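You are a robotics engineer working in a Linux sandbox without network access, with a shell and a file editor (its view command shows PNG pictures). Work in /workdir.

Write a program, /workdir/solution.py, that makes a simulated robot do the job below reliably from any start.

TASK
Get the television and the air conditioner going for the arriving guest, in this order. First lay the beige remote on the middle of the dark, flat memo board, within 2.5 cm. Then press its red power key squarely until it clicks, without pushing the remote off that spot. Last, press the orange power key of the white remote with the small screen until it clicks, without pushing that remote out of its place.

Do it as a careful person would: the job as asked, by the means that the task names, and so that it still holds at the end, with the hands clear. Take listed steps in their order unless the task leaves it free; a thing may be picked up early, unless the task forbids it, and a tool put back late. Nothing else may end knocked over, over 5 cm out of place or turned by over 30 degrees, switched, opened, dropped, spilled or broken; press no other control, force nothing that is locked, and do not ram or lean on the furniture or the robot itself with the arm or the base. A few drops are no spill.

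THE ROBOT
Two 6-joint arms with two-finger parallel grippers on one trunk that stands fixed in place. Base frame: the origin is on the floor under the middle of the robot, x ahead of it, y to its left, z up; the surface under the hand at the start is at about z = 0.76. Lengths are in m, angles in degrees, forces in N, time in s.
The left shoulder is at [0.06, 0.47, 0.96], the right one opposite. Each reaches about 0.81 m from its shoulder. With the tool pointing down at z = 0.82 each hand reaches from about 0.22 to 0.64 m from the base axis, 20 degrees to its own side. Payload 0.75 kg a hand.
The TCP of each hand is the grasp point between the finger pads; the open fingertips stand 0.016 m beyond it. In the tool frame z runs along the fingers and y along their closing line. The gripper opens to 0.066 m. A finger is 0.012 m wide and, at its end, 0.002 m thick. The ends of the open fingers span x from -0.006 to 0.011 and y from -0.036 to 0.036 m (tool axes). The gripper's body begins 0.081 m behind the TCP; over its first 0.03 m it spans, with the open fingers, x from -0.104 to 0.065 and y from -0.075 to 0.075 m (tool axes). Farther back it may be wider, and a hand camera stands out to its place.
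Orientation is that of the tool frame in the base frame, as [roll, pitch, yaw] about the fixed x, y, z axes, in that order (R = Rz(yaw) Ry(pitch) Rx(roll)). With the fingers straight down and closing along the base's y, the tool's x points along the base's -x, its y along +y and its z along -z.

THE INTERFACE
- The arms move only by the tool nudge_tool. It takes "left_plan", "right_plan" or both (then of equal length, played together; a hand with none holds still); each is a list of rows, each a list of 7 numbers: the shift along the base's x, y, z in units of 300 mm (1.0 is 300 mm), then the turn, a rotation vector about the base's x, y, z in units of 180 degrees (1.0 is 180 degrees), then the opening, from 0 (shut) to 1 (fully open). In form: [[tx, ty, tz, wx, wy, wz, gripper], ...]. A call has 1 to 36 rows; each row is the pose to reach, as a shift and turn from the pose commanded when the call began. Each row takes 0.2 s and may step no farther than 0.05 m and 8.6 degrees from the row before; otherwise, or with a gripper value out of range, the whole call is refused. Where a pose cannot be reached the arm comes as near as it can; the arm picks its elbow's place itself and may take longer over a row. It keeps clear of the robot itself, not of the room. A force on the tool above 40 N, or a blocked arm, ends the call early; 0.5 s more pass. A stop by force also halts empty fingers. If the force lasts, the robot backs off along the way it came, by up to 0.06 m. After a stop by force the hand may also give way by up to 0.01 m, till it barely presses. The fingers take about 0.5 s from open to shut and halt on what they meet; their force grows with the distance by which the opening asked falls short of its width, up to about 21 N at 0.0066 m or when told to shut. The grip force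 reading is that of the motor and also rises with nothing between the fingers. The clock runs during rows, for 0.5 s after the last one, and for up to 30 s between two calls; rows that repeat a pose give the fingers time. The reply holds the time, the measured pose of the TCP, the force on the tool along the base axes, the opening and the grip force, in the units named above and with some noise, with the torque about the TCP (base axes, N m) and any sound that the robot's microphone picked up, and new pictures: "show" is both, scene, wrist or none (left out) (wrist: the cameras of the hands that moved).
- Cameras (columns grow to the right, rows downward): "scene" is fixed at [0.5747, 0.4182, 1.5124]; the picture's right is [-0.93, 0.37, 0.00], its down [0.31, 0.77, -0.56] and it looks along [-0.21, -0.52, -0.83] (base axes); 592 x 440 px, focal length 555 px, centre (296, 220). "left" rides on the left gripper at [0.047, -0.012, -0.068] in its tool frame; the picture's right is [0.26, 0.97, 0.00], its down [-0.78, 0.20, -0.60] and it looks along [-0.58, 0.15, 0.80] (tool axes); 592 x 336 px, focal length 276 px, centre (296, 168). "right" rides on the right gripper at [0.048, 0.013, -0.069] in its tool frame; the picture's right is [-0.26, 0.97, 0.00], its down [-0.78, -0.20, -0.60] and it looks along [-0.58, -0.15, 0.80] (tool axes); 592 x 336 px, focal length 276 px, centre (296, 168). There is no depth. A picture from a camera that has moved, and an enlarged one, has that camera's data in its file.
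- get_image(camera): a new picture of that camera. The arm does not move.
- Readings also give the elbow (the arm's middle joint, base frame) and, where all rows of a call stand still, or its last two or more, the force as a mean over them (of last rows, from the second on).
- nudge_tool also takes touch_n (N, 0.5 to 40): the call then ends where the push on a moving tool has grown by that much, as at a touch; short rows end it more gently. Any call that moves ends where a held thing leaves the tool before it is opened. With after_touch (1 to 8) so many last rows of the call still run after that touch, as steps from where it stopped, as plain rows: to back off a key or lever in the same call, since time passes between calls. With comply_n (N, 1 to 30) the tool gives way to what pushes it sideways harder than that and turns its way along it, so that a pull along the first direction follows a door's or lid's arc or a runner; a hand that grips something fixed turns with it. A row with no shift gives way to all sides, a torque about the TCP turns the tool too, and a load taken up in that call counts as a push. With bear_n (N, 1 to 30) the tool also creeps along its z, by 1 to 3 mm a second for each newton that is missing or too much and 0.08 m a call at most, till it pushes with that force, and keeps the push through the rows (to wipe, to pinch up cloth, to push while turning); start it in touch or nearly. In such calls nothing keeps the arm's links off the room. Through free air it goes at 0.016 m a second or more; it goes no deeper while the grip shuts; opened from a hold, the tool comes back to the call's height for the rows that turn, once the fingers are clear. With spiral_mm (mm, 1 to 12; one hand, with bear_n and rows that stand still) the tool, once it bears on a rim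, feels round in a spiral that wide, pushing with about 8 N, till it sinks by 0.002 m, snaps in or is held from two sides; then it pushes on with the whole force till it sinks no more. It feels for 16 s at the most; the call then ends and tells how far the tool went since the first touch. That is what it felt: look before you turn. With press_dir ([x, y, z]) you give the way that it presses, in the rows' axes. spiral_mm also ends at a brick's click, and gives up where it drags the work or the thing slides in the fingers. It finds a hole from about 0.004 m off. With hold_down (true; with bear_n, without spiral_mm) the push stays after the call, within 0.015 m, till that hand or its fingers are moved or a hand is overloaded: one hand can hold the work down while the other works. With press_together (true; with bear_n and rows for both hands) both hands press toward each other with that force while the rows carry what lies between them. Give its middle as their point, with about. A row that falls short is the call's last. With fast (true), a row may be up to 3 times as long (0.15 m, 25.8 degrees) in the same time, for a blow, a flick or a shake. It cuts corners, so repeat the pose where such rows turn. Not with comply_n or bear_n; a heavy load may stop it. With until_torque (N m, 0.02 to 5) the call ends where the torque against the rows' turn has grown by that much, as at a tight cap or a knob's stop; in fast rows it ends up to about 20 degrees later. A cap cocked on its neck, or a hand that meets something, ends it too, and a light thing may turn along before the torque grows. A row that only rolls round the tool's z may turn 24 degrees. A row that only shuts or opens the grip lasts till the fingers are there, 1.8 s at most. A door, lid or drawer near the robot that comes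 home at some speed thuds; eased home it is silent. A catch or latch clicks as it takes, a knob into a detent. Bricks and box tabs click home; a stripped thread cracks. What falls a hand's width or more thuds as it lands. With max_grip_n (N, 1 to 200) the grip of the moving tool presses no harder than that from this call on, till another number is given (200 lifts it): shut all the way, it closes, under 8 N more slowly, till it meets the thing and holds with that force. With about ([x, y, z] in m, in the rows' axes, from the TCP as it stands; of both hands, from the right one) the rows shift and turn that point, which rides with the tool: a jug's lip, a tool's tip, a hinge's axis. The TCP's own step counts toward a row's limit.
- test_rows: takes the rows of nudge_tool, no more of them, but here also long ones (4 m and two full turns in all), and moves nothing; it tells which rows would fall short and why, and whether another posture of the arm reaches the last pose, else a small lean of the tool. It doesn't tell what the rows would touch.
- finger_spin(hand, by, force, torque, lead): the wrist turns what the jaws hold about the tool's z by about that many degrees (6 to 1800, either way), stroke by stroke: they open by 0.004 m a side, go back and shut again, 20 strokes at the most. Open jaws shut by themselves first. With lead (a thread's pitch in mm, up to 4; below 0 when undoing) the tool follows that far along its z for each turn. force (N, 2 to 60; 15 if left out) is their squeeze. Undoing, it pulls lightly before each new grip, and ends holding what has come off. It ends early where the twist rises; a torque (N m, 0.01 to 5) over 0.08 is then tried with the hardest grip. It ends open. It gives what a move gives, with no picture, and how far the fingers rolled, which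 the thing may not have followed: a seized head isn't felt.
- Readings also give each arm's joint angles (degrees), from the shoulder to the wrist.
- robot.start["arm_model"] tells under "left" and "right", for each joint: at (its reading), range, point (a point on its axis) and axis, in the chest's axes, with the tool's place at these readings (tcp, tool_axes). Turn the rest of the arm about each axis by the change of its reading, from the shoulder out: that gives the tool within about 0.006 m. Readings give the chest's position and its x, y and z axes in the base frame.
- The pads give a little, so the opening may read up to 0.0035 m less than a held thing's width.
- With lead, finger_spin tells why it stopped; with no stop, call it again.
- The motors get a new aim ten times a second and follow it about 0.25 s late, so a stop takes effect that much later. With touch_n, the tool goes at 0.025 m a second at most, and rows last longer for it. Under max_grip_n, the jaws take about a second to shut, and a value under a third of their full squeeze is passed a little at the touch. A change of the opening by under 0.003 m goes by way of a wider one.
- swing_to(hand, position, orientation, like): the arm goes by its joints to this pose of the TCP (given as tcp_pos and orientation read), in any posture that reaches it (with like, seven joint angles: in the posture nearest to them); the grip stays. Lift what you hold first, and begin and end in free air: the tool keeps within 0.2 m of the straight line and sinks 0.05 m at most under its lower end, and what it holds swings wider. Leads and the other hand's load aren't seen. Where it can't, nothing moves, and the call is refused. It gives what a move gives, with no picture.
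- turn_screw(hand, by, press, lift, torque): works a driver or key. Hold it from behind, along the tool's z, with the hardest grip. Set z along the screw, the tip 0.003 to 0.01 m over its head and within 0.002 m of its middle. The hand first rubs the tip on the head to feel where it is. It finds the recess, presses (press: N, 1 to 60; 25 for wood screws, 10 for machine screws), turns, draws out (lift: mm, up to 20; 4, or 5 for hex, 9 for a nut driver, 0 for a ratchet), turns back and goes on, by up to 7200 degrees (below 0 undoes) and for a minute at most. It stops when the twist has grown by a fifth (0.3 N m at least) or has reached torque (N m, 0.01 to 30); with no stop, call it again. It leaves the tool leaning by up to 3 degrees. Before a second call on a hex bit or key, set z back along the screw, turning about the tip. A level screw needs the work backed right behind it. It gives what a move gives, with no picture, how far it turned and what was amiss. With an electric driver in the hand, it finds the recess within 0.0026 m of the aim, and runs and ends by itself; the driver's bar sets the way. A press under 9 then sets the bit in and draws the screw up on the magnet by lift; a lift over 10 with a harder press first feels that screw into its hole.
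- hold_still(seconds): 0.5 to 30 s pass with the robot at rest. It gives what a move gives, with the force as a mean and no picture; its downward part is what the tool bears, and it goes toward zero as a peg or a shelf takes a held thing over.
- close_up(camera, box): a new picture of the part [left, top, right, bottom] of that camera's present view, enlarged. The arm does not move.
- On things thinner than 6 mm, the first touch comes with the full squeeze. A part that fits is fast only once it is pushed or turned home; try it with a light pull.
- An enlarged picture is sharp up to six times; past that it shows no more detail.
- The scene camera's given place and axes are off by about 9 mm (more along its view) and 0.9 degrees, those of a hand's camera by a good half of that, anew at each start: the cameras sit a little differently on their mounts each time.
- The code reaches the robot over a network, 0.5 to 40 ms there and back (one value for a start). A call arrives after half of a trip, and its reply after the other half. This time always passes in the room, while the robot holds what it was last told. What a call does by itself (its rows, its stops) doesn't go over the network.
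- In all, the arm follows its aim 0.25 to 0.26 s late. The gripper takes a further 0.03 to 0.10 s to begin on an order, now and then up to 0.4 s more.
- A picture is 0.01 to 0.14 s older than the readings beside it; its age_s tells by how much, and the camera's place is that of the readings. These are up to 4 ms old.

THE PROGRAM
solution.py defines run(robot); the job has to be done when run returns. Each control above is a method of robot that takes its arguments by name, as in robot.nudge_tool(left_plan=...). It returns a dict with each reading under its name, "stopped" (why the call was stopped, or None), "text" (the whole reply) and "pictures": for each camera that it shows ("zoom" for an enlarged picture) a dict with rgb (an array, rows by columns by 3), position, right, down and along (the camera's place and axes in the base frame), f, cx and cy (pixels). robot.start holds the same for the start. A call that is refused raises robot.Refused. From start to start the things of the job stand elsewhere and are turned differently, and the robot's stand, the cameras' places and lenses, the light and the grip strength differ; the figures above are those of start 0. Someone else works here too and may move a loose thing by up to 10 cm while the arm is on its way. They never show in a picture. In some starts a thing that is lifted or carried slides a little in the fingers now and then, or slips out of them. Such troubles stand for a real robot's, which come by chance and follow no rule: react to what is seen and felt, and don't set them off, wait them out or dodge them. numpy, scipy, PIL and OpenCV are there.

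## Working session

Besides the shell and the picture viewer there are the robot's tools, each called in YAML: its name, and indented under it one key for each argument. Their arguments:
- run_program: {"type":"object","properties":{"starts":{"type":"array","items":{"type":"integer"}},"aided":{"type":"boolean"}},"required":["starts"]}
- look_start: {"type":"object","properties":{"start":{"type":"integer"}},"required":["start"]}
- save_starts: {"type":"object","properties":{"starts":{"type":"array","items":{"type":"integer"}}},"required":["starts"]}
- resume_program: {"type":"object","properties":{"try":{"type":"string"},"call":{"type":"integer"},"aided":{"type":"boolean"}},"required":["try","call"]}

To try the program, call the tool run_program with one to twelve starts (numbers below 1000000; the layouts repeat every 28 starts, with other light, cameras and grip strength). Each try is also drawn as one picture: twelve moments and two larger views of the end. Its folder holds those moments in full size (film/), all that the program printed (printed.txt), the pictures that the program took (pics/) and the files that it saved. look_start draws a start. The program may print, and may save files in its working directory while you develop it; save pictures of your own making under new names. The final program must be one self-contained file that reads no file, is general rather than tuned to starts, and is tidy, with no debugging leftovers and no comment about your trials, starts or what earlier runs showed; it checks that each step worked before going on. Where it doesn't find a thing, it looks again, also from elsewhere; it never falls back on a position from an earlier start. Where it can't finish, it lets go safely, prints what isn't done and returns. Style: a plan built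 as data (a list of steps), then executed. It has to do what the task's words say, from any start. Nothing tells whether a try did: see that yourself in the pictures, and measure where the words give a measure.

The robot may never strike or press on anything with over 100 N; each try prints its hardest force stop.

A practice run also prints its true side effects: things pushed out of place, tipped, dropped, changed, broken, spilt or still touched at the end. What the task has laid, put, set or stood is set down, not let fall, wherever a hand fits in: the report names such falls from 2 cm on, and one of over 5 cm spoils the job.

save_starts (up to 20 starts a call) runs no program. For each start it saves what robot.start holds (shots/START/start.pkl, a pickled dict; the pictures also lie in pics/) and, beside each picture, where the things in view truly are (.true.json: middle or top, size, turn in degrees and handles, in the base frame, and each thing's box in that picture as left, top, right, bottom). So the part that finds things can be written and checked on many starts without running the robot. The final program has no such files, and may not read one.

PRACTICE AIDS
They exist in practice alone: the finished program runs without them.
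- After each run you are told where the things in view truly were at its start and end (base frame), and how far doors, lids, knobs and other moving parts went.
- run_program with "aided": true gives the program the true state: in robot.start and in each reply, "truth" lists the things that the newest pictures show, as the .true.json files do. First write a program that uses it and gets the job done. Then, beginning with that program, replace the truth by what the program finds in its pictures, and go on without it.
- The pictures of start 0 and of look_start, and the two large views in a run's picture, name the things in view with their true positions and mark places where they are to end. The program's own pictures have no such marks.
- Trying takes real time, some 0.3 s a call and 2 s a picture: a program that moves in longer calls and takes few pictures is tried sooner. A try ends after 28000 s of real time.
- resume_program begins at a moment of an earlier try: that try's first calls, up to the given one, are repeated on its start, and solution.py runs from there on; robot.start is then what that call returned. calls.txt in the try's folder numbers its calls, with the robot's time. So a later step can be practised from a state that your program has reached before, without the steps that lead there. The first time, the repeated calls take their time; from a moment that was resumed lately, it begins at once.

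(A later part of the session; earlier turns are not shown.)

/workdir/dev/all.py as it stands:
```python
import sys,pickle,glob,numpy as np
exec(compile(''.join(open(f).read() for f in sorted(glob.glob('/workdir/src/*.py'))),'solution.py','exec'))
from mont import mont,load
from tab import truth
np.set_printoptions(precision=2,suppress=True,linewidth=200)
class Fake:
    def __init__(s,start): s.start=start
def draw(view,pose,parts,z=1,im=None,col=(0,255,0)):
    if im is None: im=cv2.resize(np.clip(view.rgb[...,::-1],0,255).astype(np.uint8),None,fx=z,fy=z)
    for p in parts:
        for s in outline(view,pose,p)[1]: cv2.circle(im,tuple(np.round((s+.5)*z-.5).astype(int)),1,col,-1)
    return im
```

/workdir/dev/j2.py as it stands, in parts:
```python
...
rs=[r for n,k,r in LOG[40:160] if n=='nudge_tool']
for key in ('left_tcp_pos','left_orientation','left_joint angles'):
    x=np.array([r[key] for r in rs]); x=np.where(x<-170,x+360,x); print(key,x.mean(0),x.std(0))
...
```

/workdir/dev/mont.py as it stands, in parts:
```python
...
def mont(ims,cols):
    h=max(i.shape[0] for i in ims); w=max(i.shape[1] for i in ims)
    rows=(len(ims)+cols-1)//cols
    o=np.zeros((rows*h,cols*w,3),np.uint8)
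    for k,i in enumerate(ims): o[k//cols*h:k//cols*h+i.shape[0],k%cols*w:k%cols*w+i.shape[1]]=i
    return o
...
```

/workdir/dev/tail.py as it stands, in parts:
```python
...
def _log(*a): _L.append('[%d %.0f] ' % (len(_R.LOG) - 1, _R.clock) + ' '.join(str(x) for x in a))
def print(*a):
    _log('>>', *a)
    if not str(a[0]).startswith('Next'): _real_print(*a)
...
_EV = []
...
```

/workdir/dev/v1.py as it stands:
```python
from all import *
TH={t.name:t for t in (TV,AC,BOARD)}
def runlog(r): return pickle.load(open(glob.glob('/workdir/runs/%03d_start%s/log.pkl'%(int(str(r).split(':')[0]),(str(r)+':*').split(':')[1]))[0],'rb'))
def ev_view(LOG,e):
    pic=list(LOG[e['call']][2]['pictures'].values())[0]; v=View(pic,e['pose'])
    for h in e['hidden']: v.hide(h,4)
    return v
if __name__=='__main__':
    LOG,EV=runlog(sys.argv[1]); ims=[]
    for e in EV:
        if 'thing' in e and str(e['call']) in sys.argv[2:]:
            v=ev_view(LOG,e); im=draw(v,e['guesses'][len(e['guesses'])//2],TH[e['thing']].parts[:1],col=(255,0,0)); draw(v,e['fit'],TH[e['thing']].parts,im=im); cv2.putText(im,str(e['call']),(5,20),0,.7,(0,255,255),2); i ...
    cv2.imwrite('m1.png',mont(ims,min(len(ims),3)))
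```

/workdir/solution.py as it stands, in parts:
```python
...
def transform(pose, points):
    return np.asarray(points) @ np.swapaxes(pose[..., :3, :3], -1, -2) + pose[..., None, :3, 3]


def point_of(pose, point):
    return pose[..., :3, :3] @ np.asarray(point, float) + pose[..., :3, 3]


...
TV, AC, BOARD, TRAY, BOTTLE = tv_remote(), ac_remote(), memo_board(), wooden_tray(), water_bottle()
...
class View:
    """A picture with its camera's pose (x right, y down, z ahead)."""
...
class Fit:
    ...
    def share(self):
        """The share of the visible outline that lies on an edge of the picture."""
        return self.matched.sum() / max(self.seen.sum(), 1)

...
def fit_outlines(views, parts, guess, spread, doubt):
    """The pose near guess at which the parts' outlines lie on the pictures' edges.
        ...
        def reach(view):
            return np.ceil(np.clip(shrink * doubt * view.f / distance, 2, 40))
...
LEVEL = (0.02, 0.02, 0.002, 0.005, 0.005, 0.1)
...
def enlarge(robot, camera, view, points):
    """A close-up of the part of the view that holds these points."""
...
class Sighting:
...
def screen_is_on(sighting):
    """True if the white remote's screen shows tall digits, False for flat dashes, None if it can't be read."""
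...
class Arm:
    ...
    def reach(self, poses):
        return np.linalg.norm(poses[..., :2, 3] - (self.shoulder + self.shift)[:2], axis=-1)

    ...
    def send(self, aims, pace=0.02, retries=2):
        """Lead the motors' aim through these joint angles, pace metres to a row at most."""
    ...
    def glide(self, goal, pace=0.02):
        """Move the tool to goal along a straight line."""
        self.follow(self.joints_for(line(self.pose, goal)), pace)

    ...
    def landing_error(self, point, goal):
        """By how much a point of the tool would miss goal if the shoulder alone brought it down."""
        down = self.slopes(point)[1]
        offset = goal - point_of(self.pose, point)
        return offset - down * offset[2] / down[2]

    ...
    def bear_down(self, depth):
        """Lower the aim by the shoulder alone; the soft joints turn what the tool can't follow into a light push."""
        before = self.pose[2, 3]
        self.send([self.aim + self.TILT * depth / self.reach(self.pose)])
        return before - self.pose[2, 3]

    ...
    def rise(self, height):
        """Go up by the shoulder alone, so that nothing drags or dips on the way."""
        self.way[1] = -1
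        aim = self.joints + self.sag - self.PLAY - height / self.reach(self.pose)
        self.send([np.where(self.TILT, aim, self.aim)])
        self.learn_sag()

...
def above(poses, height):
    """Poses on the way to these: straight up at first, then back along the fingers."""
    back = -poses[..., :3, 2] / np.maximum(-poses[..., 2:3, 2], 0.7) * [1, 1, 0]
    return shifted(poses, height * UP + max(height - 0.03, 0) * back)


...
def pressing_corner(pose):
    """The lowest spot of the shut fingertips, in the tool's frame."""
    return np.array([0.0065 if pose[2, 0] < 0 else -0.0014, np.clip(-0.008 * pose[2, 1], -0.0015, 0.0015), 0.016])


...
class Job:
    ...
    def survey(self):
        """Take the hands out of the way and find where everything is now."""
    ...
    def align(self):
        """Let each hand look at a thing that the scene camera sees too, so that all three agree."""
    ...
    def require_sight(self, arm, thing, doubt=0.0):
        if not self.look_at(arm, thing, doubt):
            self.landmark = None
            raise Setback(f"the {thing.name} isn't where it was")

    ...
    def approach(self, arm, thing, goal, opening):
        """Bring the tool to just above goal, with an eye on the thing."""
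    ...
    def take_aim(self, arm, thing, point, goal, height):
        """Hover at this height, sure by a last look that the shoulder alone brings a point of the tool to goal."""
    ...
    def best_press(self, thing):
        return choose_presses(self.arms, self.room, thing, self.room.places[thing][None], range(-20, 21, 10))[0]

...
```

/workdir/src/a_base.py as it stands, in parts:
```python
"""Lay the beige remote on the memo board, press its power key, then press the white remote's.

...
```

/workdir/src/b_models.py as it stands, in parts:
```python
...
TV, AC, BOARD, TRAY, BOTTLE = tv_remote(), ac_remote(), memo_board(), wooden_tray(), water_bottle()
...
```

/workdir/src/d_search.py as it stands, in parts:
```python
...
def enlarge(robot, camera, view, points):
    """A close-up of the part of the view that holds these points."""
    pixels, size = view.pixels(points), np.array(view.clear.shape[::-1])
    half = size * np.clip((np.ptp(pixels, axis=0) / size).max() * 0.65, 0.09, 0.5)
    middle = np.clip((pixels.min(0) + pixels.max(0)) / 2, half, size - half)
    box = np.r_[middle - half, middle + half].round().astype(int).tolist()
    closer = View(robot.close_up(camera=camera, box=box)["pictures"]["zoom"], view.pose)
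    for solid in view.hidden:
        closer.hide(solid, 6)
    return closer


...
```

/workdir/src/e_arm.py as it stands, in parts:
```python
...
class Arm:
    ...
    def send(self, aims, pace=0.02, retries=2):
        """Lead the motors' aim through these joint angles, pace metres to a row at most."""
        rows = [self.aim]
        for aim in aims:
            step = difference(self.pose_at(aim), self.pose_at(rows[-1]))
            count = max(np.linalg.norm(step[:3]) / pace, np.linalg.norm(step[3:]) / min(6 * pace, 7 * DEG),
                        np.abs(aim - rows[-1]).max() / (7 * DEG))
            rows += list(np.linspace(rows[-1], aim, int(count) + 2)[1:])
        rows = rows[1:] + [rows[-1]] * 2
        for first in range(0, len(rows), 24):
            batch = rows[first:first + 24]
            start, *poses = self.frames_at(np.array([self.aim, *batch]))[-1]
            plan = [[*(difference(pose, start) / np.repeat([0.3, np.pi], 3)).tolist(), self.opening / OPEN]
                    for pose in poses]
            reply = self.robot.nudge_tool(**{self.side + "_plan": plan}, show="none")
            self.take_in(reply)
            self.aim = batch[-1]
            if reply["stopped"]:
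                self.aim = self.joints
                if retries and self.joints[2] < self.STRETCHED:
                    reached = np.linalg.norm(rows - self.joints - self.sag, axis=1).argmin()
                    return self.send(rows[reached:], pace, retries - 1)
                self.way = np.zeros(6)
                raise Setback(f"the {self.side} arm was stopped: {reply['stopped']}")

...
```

View /workdir/runs/014_start28/film.png

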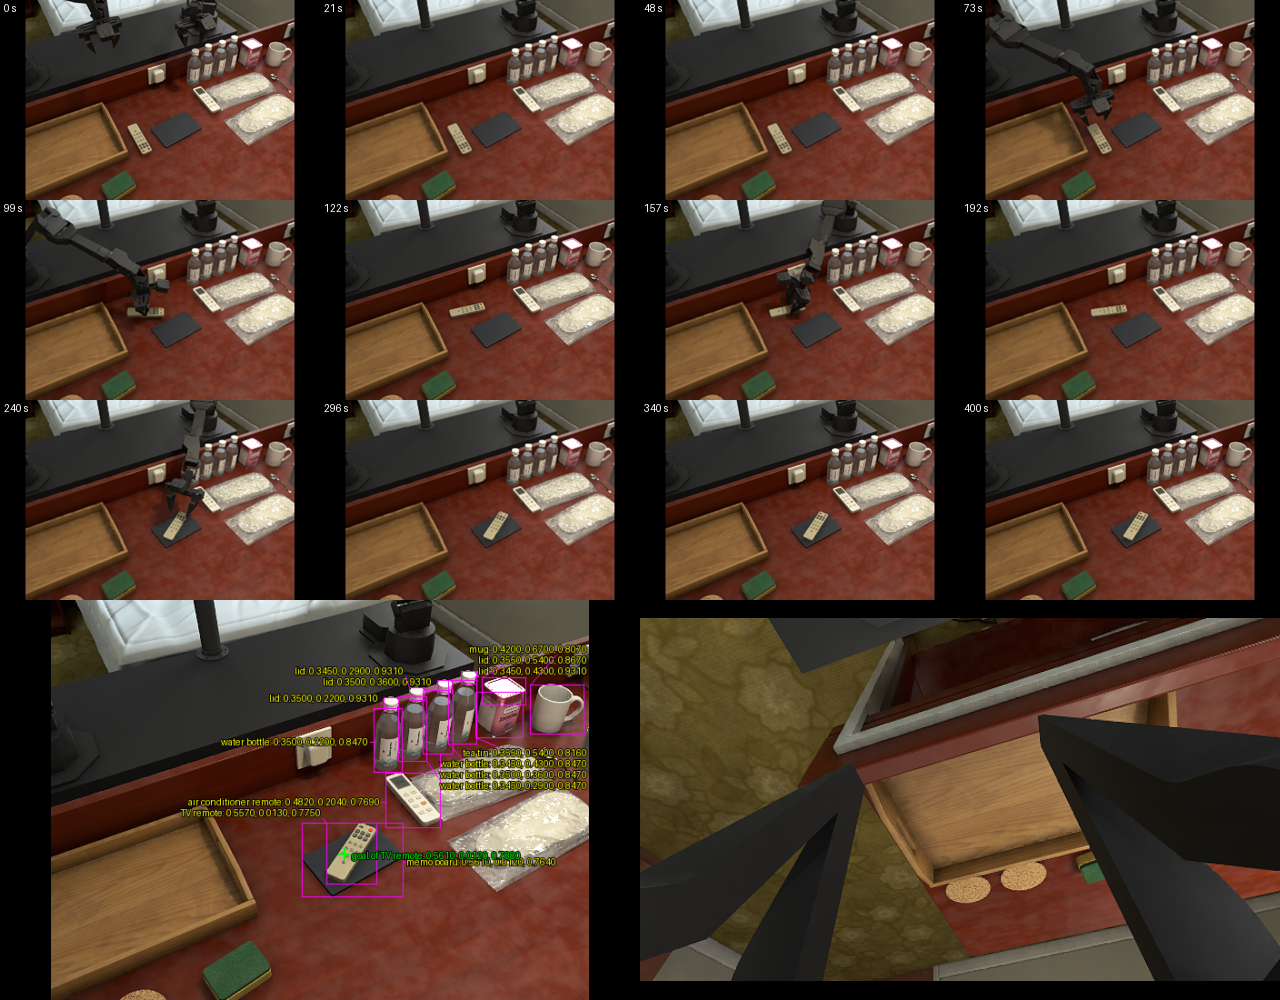

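```bash
cd /workdir/dev && python3 - <<'E'
from v1 import *
LOG,EV=runlog('14:28')
for i in list(range(85,92))+list(range(117,126)):
    n,k,r=LOG[i]
    if n=='nudge_tool':
        print(i,len(k['left_plan']),np.round(np.array(k['left_plan'][-1])[:6]*np.repeat([300,180],3),1),r['left_joint angles'],r['left_tcp_pos'],r['left_gripper_width'],r['left_gripper_force'],r['clock'],r.get('heard'),r['stopped'] and 'STOP')
ims=[]
for c in (45,87,118,121):
    e=[e for e in EV if e['call']==c and 'thing' in e][0]; v=ev_view(LOG,e); im=draw(v,e['fit'],TV.parts[:1]); cv2.putText(im,str(c),(5,20),0,.7,(0,255,255),2); ims.append(im)
for e in EV:
    if e.get('thing')=='white remote' and LOG[e['call']][0]=='close_up' and e['call']>150:
        im=cv2.resize(LOG[e['call']][2]['pictures']['zoom']['rgb'][:,:,::-1],(452,336)); cv2.putText(im,str(e['call']),(5,20),0,.7,(0,255,255),2); ims.append(im)
cv2.imwrite('m1.png',mont(ims,4))
E
sed -n '/Next: press the red/,$p' ../runs/014_start28/log.txt | grep -E "bear|HEARD|rise" | cut -c1-90
```

```text
85 3 [-0.4  0.4 -2.   0.1  0.1  0. ] [46.4, 56.1, 0.0, 58.1, 31.6, 50.9, -67.9] [0.4262, -0.0326, 0.7828] 0.06 0.1 164.8 None None
86 6 [0. 0. 0. 0. 0. 0.] [46.4, 56.4, 0.0, 57.7, 31.5, 51.6, -67.7] [0.4257, -0.0318, 0.7817] 0.0371 32.3 166.7 None None
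88 5 [ 7.2 -7.6 43.1 -2.9 -2.7 -0. ] [46.4, 55.3, 0.0, 57.7, 31.3, 51.5, -67.4] [0.4281, -0.0342, 0.7934] 0.0371 32.9 168.5 None None
89 4 [-0.4  6.3 15.   0.2  0.7 -1.5] [45.8, 53.2, 0.0, 57.7, 31.4, 54.3, -68.4] [0.429, -0.0306, 0.8145] 0.0 23.1 170.7 None STOP
90 5 [ 7.3 -7.5 54.8 -3.6 -3.5  0. ] [45.8, 50.0, 0.0, 57.5, 31.5, 54.4, -68.5] [0.4337, -0.0362, 0.8496] 0.0 23.6 172.3 None None
91 6 [0. 0. 0. 0. 0. 0.] [45.8, 50.0, 0.0, 57.5, 31.6, 54.4, -68.4] [0.4341, -0.0365, 0.851] 0.0597 0.0 174.4 None None
117 6 [0. 0. 0. 0. 0. 0.] [42.6, 57.8, 0.0, 54.5, 32.9, 59.3, -77.1] [0.4406, -0.0069, 0.7834] 0.0368 32.5 224.5 None None
119 5 [ 8.7 -8.  43.5 -2.8 -3.   0. ] [42.6, 57.2, 0.0, 53.7, 32.8, 59.9, -77.0] [0.4429, -0.0097, 0.7947] 0.0368 32.6 226.2 None None
120 5 [-1.3  5.3 10.5  0.1  0.1  0.1] [42.4, 55.0, 0.0, 54.7, 32.6, 60.2, -76.5] [0.4447, -0.0081, 0.811] 0.0368 33.1 227.8 None None
122 24 [67.4 39.3 -0.8  0.1  1.  37.3] [39.9, 49.8, 0.0, 64.9, 22.0, 41.3, -41.6] [0.5082, 0.0315, 0.8086] 0.0368 33.1 233.3 None None
123 12 [ 27.2  13.8 -24.    1.4   1.7  15.5] [39.6, 51.2, 0.0, 62.2, 10.8, 38.8, -19.6] [0.5385, 0.0435, 0.8078] 0.0 22.8 237.0 None STOP
124 4 [ 6.2 -5.1 38.8 -2.2 -2.7  0. ] [39.6, 49.8, 0.0, 61.7, 10.9, 39.0, -19.6] [0.5424, 0.0398, 0.8269] 0.0 23.0 238.3 None None
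125 6 [0. 0. 0. 0. 0. 0.] [39.6, 49.7, 0.0, 61.5, 10.7, 39.1, -19.5] [0.5433, 0.0394, 0.829] 0.0601 0.0 240.5 None None
[146 279]   bear 0.8 [549.3  76.8 817.4] F [-2.5  1.8  4.6]
[147 280]   bear 1.4 [549.4  77.1 816. ] F [-6.5  4.5  3.1]
[148 282]   bear 1.7 [549.   77.5 814.3] F [ 4.  -3.3  4.6]
[149 283]   bear 4.8 [548.2  78.2 809.5] F [-4.6  3.7  3.4]
[150 284]   bear 4.5 [546.9  79.1 805. ] F [-10.7   8.1   2.3]
[151 285]   bear 0.5 [547.   79.1 804.5] F [ 7.3 -6.8  4.2]
[152 286]    HEARD/STOP click None
[152 286]   bear 1.3 [547.1  79.4 803.2] F [-18.3  14.9   3.2]
[153 288]   rise [551.6  75.8 829. ]
[154 289]   rise [555.6  72.9 854.7]
[173 324]   bear 1.2 [530.9 222.2 810.2] F [-10.8   6.2   1.9]
[174 325]   bear 0.7 [530.7 222.4 809.5] F [-3.1  2.4  4.5]
[175 326]   bear 2.4 [530.1 223.  807.1] F [-0.6  0.   5.4]
[176 327]   bear 2.0 [530.2 222.9 805.1] F [ 4.8 -1.2  5.3]
[177 328]   bear 4.2 [528.7 223.6 800.9] F [-7.3  3.5  2.1]
[178 329]   bear 1.2 [528.2 223.8 799.7] F [-0.9  1.3  4.4]
[179 330]    HEARD/STOP click, click None
[179 330]   bear 3.7 [526.3 223.8 796. ] F [-13.8   8.8   3.5]
[180 332]   rise [533.9 219.8 823.7]
[181 333]   rise [539.8 216.7 850.9]
[199 369]   bear 0.9 [532.8 219.9 812.5] F [-4.2  1.1  3.5]
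[200 370]   bear 1.2 [533.1 219.6 811.3] F [-2.9  0.4  3. ]
[201 371]   bear 2.4 [532.3 220.2 808.9] F [-0.9 -0.5  4.5]
[202 372]   bear 1.3 [531.9 220.4 807.6] F [ 1.1 -1.3  4. ]
[203 374]   bear 2.7 [531.2 221.  804.9] F [-2.   0.2  4. ]
[204 375]   bear 5.0 [529.5 222.7 799.9] F [-1.9 -0.2  3.1]
[205 376]   bear 0.2 [530.4 222.3 799.7] F [-3.4  0.7  3.6]
[206 377]   bear 2.8 [529.6 222.9 796.9] F [-0.9 -0.6  5.4]
[207 378]    HEARD/STOP click None
[207 378]   bear 1.2 [528.8 223.2 795.7] F [-15.6   7.6   4.1]
[208 380]   rise [536.4 220.  825.9]
[209 381]   rise [542.  217.1 850. ]
```

View /workdir/dev/m1.png

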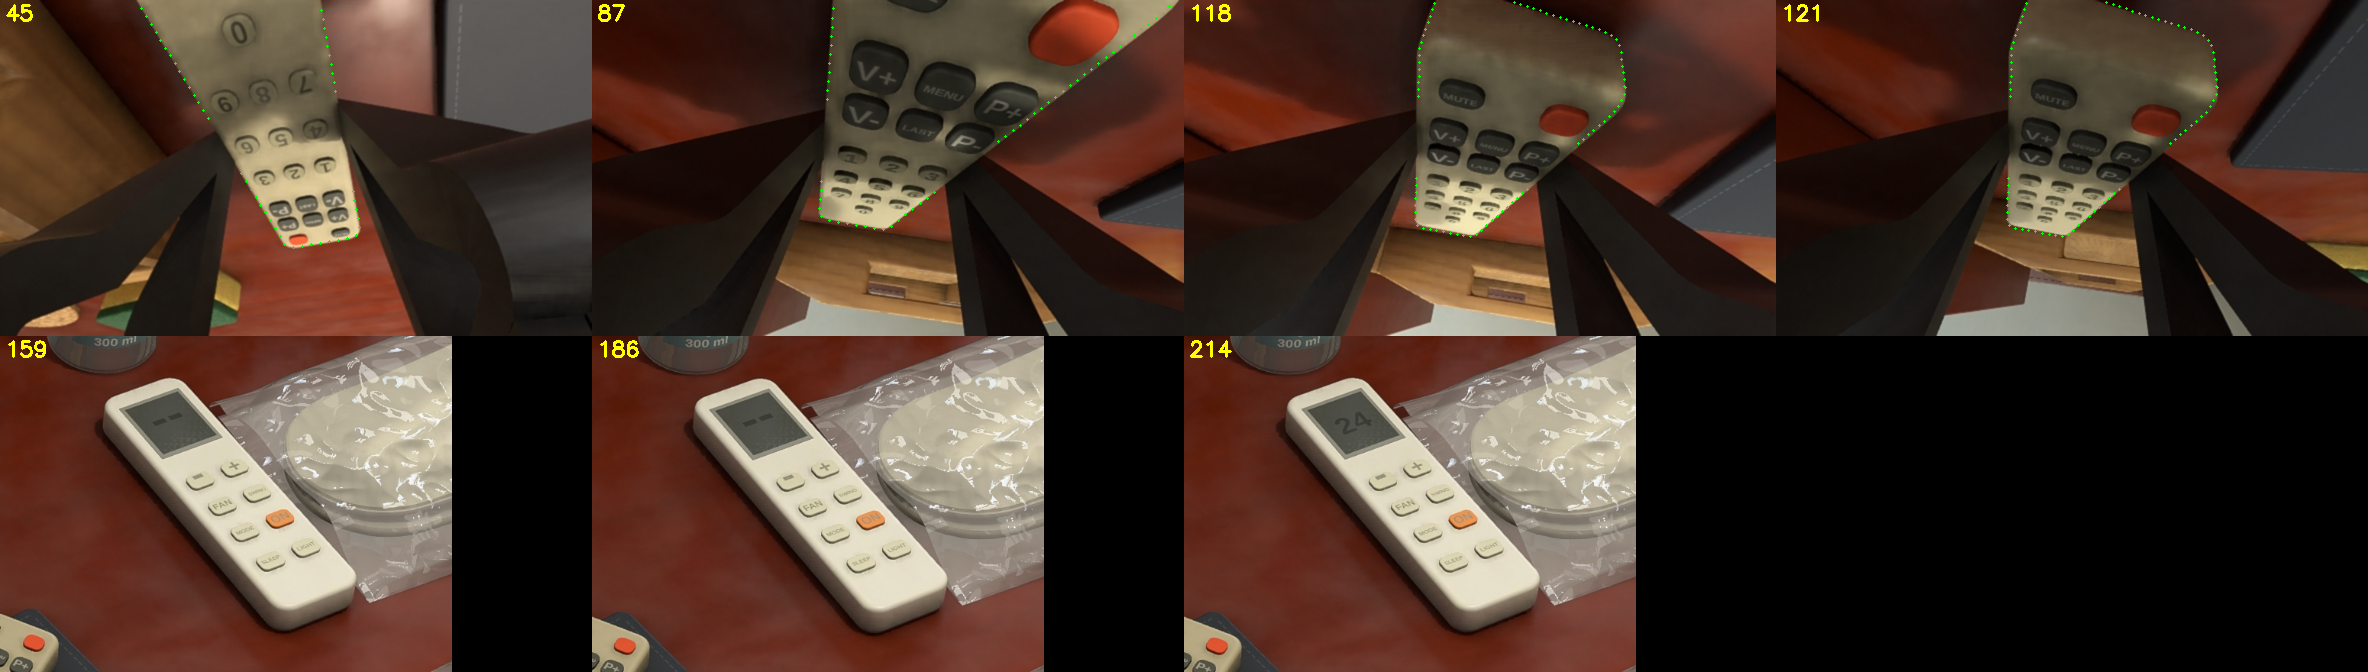

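```bash
cd /workdir && cat > dev/tail_press.py <<'E'

def _run(robot):
    job = Job(robot); job.survey(); job.align(); job.survey()
    thing = AC
    cost, arm, tool = job.best_press(thing)
    corner, key = pressing_corner(tool), point_of(job.room.places[thing], thing.key)
    job.approach(arm, thing, tool, 0)
    scene = View(robot.start['pictures']['scene'], job.scene_pose)
    out = {}
    for i in range(_N):
        for strat in _STRATS:
            try:
                job.take_aim(arm, thing, corner, key, 0.01)
            except Setback as e:
                _log('EXP aim failed'); arm.glide(above(tool, 0.028)); continue
            n0 = len(robot.LOG); c0 = arm.clicks; h = point_of(arm.pose, corner)[2] - key[2]
            if strat[0] == 'step':
                for _ in range(20):
                    if arm.clicks > c0: break
                    arm.bear_down(0.0025)
            else:
                arm.send([arm.aim + arm.TILT * (h + strat[2]) / arm.reach(arm.pose)], strat[1])
            err = arm.landing_error(corner, key); depth = point_of(arm.pose, corner)[2] - key[2]
            n1 = len(robot.LOG)
            arm.rise(0.025)
            arm.glide(above(tool, 0.028))
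            heard = [sum(str(r.get('heard')).count('click') for n, k, r in part) for part in (robot.LOG[n0:n1], robot.LOG[n1:])]
            closer = enlarge(robot, 'scene', scene, transform(job.room.places[AC], AC.parts[0].points))
            _EV.append(dict(call=len(robot.LOG) - 1, exp=strat, heard=heard, pose=closer.pose, place=job.room.places[AC]))
            _log('EXP', strat, heard, 'h %.1f' % (h * 1e3), 'err', err[:2] * 1e3, 'depth %.1f' % (depth * 1e3))
            job.require_sight(arm, thing)
    job.survey()
_N = 8
_STRATS = [('ramp', 0.002, 0.014), ('ramp', 0.005, 0.014), ('ramp', 0.012, 0.014), ('step',)]
E
cat src/*.py dev/tail.py dev/tail_press.py > solution.py && python3 -c "import solution"; rm -rf __pycache__
cat > dev/x1.py <<'E'
from v1 import *
import collections
for r in sys.argv[1:]:
    LOG,EV=runlog(r); state=False; tab=collections.defaultdict(list); ims=[]
    for e in EV:
        if 'exp' in e:
            v=View(LOG[e['call']][2]['pictures']['zoom'],e['pose'])
            f=fit_outlines([v],AC.parts[2:4],e['place'],LEVEL,0.005)
            s=screen_is_on(Sighting(v,f.pose)) if f.share()>.6 else None
            tab[e['exp']].append('%d%d%s'%(*e['heard'],'?' if s is None or state is None else 'T' if s!=state else '-')); state=s
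            if not ims: cv2.imwrite('m1.png',draw(v,f.pose,AC.parts[2:4])); ims=[1]
    for k,v in tab.items(): print(r,k,' '.join(v))
E
```

```text
(no output)
```

run_program:
  starts: [28,16]
  aided: true

```text
start 28: the program ran to its end; ended at 453 s after 369 calls; force stops 0; side effects: none; picture: runs/015_start28/film.png
truly, at the start (base frame, m): TV remote middle [0.542, -0.139, 0.768], turned 90.0 degrees; memo board middle [0.561, 0.012, 0.764], turned -174.0 degrees; air conditioner power key middle [0.513, 0.213, 0.778], slid to -0.0 (shut 0.0, open 0.002); air conditioner remote middle [0.483, 0.204, 0.769], turned 89.0 degrees; lid middle [0.35, 0.22, 0.931], turned 70.0 degrees; lid middle [0.345, 0.29, 0.931], turned 85.0 degrees; water bottle middle [0.35, 0.22, 0.847], turned 70.0 degrees; lid middle [0.35, 0.36, 0.931], turned 100.0 degrees; water bottle middle [0.345, 0.29, 0.847], turned 85.0 degrees; night light middle [0.315, 0.06, 0.835], turned 90.0 degrees; water bottle middle [0.35, 0.36, 0.847], turned 100.0 degrees; cooler key middle [0.475, 0.195, 0.778], slid to -0.0 (shut 0.0, open 0.002); warmer key middle [0.475, 0.214, 0.778], slid to -0.0 (shut 0.0, open 0.002); lid middle [0.345, 0.43, 0.931], turned 115.0 degrees; fan speed key middle [0.494, 0.194, 0.778], slid to -0.0 (shut 0.0, open 0.002); swing key middle [0.494, 0.213, 0.778], slid to -0.0 (shut 0.0, open 0.002)
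truly, at the end (base frame, m): TV remote middle [0.542, -0.139, 0.768], turned 90.0 degrees; memo board middle [0.561, 0.012, 0.764], turned -174.0 degrees; TV power key middle [0.605, -0.15, 0.776], slid to -0.0 (shut 0.0, open 0.002); air conditioner power key middle [0.52, 0.206, 0.778], slid to -0.0 (shut 0.0, open 0.002); air conditioner remote middle [0.49, 0.198, 0.769], turned 88.0 degrees; lid middle [0.345, 0.43, 0.931], turned 115.0 degrees; lid middle [0.35, 0.36, 0.931], turned 100.0 degrees; lid middle [0.355, 0.54, 0.867], turned 90.0 degrees; lid middle [0.345, 0.29, 0.931], turned 85.0 degrees; water bottle middle [0.345, 0.43, 0.847], turned 115.0 degrees; water bottle middle [0.35, 0.36, 0.847], turned 100.0 degrees; tea tin middle [0.355, 0.54, 0.816], turned 90.0 degrees; lid middle [0.35, 0.22, 0.931], turned 70.0 degrees; water bottle middle [0.345, 0.29, 0.847], turned 85.0 degrees; water bottle middle [0.35, 0.22, 0.847], turned 70.0 degrees; mug middle [0.42, 0.67, 0.807], turned 60.0 degrees
truly, parts that move: air conditioner power key slides from 0 (shut) to 2 (open) mm: -0 at the start, -0 to 1.5 on the way, -0 at the end; cooler key slides from 0 (shut) to 2 (open) mm: -0 at the start, -0 to -0 on the way, -0 at the end; warmer key slides from 0 (shut) to 2 (open) mm: -0 at the start, -0 to -0 on the way, -0 at the end; fan speed key slides from 0 (shut) to 2 (open) mm: -0 at the start, -0 to -0 on the way, -0 at the end; swing key slides from 0 (shut) to 2 (open) mm: -0 at the start, -0 to -0 on the way, -0 at the end; TV power key slides from 0 (shut) to 2 (open) mm: -0 at the start, -0 to -0 on the way, -0 at the end; TV remote key 1 slides from 0 (shut) to 2 (open) mm: -0 at the start, -0 to -0 on the way, -0 at the end; volume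 down key slides from 0 (shut) to 2 (open) mm: -0 at the start, -0 to -0 on the way, -0 at the end

start 16: the program ran to its end; ended at 487 s after 408 calls; force stops 4, the hardest at 40 N; side effects: none; picture: runs/015_start16/film.png
truly, at the start (base frame, m): TV remote middle [0.579, -0.153, 0.768], turned 90.0 degrees; memo board middle [0.428, -0.001, 0.764], turned -73.0 degrees; air conditioner power key middle [0.656, 0.138, 0.778], slid to -0.0 (shut 0.0, open 0.002); air conditioner remote middle [0.635, 0.114, 0.769], turned 121.0 degrees; lid middle [0.35, 0.22, 0.931], turned 70.0 degrees; lid middle [0.345, 0.29, 0.931], turned 85.0 degrees; night light middle [0.315, 0.06, 0.835], turned 90.0 degrees; water bottle middle [0.35, 0.22, 0.847], turned 70.0 degrees; lid middle [0.35, 0.36, 0.931], turned 100.0 degrees; water bottle middle [0.345, 0.29, 0.847], turned 85.0 degrees; water bottle middle [0.35, 0.36, 0.847], turned 100.0 degrees; wooden tray middle [0.46, -0.415, 0.791], turned 90.0 degrees; last channel key middle [0.615, -0.153, 0.776], slid to -0.0 (shut 0.0, open 0.002); volume down key middle [0.615, -0.142, 0.776], slid to -0.0 (shut 0.0, open 0.002); channel up key middle [0.627, -0.165, 0.776], slid to -0.0 (shut 0.0, open 0.002); TV menu key middle [0.627, -0.153, 0.776], slid to -0.0 (shut 0.0, open 0.002)
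truly, at the end (base frame, m): TV remote middle [0.579, -0.153, 0.768], turned 90.0 degrees; memo board middle [0.428, -0.001, 0.764], turned -73.0 degrees; air conditioner power key middle [0.671, 0.128, 0.778], slid to -0.0 (shut 0.0, open 0.002); air conditioner remote middle [0.649, 0.105, 0.769], turned 119.0 degrees; lid middle [0.345, 0.29, 0.931], turned 85.0 degrees; water bottle middle [0.35, 0.36, 0.847], turned 100.0 degrees; lid middle [0.35, 0.22, 0.931], turned 70.0 degrees; water bottle middle [0.345, 0.29, 0.847], turned 85.0 degrees; water bottle middle [0.35, 0.22, 0.847], turned 70.0 degrees; wooden tray middle [0.46, -0.415, 0.791], turned 90.0 degrees
truly, parts that move: air conditioner power key slides from 0 (shut) to 2 (open) mm: -0 at the start, -0 to 1.5 on the way, -0 at the end; last channel key slides from 0 (shut) to 2 (open) mm: -0 at the start, -0 to -0 on the way, -0 at the end; volume down key slides from 0 (shut) to 2 (open) mm: -0 at the start, -0 to -0 on the way, -0 at the end; channel up key slides from 0 (shut) to 2 (open) mm: -0 at the start, -0 to -0 on the way, -0 at the end; TV menu key slides from 0 (shut) to 2 (open) mm: -0 at the start, -0 to -0 on the way, -0 at the end; warmer key slides from 0 (shut) to 2 (open) mm: -0 at the start, -0 to -0 on the way, -0 at the end; cooler key slides from 0 (shut) to 2 (open) mm: -0 at the start, -0 to -0 on the way, -0 at the end; TV power key slides from 0 (shut) to 2 (open) mm: -0 at the start, -0 to -0 on the way, -0 at the end
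```

```bash
cd /workdir/dev && python3 x1.py 15:28 15:16; grep -h EXP ../runs/015_start28/log.txt | cut -c1-100 | head -16;  grep -h EXP ../runs/015_start16/log.txt | cut -c1-100 | head -16; grep -B2 -A2 "stopped in" ../runs/015_start16/log.txt | cut -c1-120
```

```text
15:28 ('ramp', 0.002, 0.014) 10T 20T 20- 10T 10T 20- 20- 10T
15:28 ('ramp', 0.005, 0.014) 10T 20- 10T 10T 10T 10T 20- 10T
15:28 ('ramp', 0.012, 0.014) 10T 10T 10T 10- 10T 10T 10T 10T
15:28 ('step',) 10- 10T 10T 10- 10T 20- 10T 10T
15:16 ('ramp', 0.002, 0.014) 10T 10T 10T 10? 10? 20? 10? 10?
15:16 ('ramp', 0.005, 0.014) 10T 10T 10? 10? 20? 20? 10? 10?
15:16 ('ramp', 0.012, 0.014) 10T 10T 10? 10? 10? 10? 10? 10?
15:16 ('step',) 10T 10T 10? 10? 10? 10? 10? 10?
[38 86] EXP ('ramp', 0.002, 0.014) [1, 0] h 16.8 err [-0.2 -0. ] depth -1.5
[47 96] EXP ('ramp', 0.005, 0.014) [1, 0] h 16.5 err [-1.1  1.4] depth -1.4
[56 104] EXP ('ramp', 0.012, 0.014) [1, 0] h 15.9 err [-0.2  0.7] depth -1.2
[71 120] EXP ('step',) [1, 0] h 16.2 err [-2.1 -1.1] depth -0.8
[82 133] EXP ('ramp', 0.002, 0.014) [2, 0] h 15.5 err [ 0.3 -1.5] depth -1.3
[90 142] EXP ('ramp', 0.005, 0.014) [2, 0] h 14.7 err [0.  0.2] depth -0.9
[101 153] EXP ('ramp', 0.012, 0.014) [1, 0] h 15.6 err [0.2 0.3] depth -1.1
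[114 166] EXP ('step',) [1, 0] h 14.2 err [1.1 1.5] depth 0.2
[122 177] EXP ('ramp', 0.002, 0.014) [2, 0] h 17.2 err [-2.6  2.2] depth -1.4
[134 190] EXP ('ramp', 0.005, 0.014) [1, 0] h 15.4 err [-1.5 -0.9] depth -1.0
[143 199] EXP ('ramp', 0.012, 0.014) [1, 0] h 17.3 err [-0.1 -0.3] depth -1.5
[158 215] EXP ('step',) [1, 0] h 12.7 err [-2.1 -0. ] depth -0.9
[167 226] EXP ('ramp', 0.002, 0.014) [1, 0] h 15.4 err [-1.1 -0.8] depth -1.4
[176 236] EXP ('ramp', 0.005, 0.014) [1, 0] h 16.0 err [-2.1  0.5] depth -1.3
[185 244] EXP ('ramp', 0.012, 0.014) [1, 0] h 16.4 err [-1.3  0.4] depth -1.1
[199 259] EXP ('step',) [1, 0] h 15.8 err [-0.  -0.8] depth -1.1
[39 86] EXP ('ramp', 0.002, 0.014) [1, 0] h 17.8 err [-1.1 -0.7] depth 0.5
[49 96] EXP ('ramp', 0.005, 0.014) [1, 0] h 17.0 err [-2.1 -0.4] depth 0.5
[58 105] EXP ('ramp', 0.012, 0.014) [1, 0] h 16.0 err [-1.8  0.2] depth 0.4
[73 121] EXP ('step',) [1, 0] h 15.4 err [ 0.9 -1.5] depth 1.2
[82 131] EXP ('ramp', 0.002, 0.014) [1, 0] h 14.3 err [0.4 2.7] depth 0.4
[92 142] EXP ('ramp', 0.005, 0.014) [1, 0] h 14.9 err [0.9 0.4] depth 0.3
[102 152] EXP ('ramp', 0.012, 0.014) [1, 0] h 13.4 err [-1.   1.6] depth 0.5
[117 167] EXP ('step',) [1, 0] h 15.7 err [0.5 1.1] depth 0.9
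[126 178] EXP ('ramp', 0.002, 0.014) [1, 0] h 16.3 err [-1.  1.] depth 0.0
[137 190] EXP ('ramp', 0.005, 0.014) [1, 0] h 14.7 err [-1.3  2.4] depth 0.2
[148 200] EXP ('ramp', 0.012, 0.014) [1, 0] h 17.0 err [-0.6  1.8] depth 0.0
[165 218] EXP ('step',) [1, 0] h 14.2 err [ 0.8 -0.8] depth 0.4
[175 229] EXP ('ramp', 0.002, 0.014) [1, 0] h 14.8 err [-1.6 -0.1] depth -0.1
[185 240] EXP ('ramp', 0.005, 0.014) [1, 0] h 15.6 err [-0.3  1.9] depth 0.4
[195 249] EXP ('ramp', 0.012, 0.014) [1, 0] h 15.9 err [-1.  0.] depth 0.6
[211 266] EXP ('step',) [1, 0] h 14.4 err [ 0.5 -3.2] depth 0.9
[272 331]   anchor left [-0.  -0.2  0.4 -0.1  0.  -0. ] shift [-27.5  10.    7.3] bias [-0.7 -2.8 -1.6]
[273 334]    HEARD/STOP click, click None
[274 335]    HEARD/STOP None stopped in row 5 (left hand): the force on the tool passed its limit at 40 N (the readings 
[275 337]   rise [647.9 136.2 827.4]
[276 338]   glide err [ 0.  -0.5  1.5 -0.1  0.  -0. ] F [-5.1  1.9 -8.3]
--
[321 384]    HEARD/STOP click None
[322 386]   rise [647.8 139.3 825.7]
[323 387]    HEARD/STOP None stopped in row 3 (left hand): the force on the tool passed its limit at 40 N (the readings 
[324 389]   glide err [ 2.2 -0.8 11.3 -0.3 -1.2 -0. ] F [ 31.1 -16.1  -6.4]
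[325 389] EXP ('ramp', 0.005, 0.014) [1, 0] h 15.4 err [-0.9 -0.1] depth 0.5
--
[399 465]     fit white remote OK 0.92/417
[399 465]   anchor left [-1.   0.2 -0.3  0.1  0.1 -0.2] shift [-29.9  10.7   7.7] bias [-0.8 -2.9 -1.2]
[400 466]    HEARD/STOP None stopped in row 4 (left hand): the force on the tool passed its limit at 40 N (the readings 
[401 468]   rise [642.6 143.9 847.2]
[402 469]    HEARD/STOP None stopped in row 2 (left hand): the force on the tool passed its limit at 40 N (the readings 
[403 472]   glide err [ 3.8 -1.  -3.2  0.3 -0.3 -0. ] F [ 26.3 -14.7  -3. ]
[404 476]   travel left err [-2.9 -3.7 11.3  0.4 -2.5 -0.3] F [10.2 -2.7  7.6]
```

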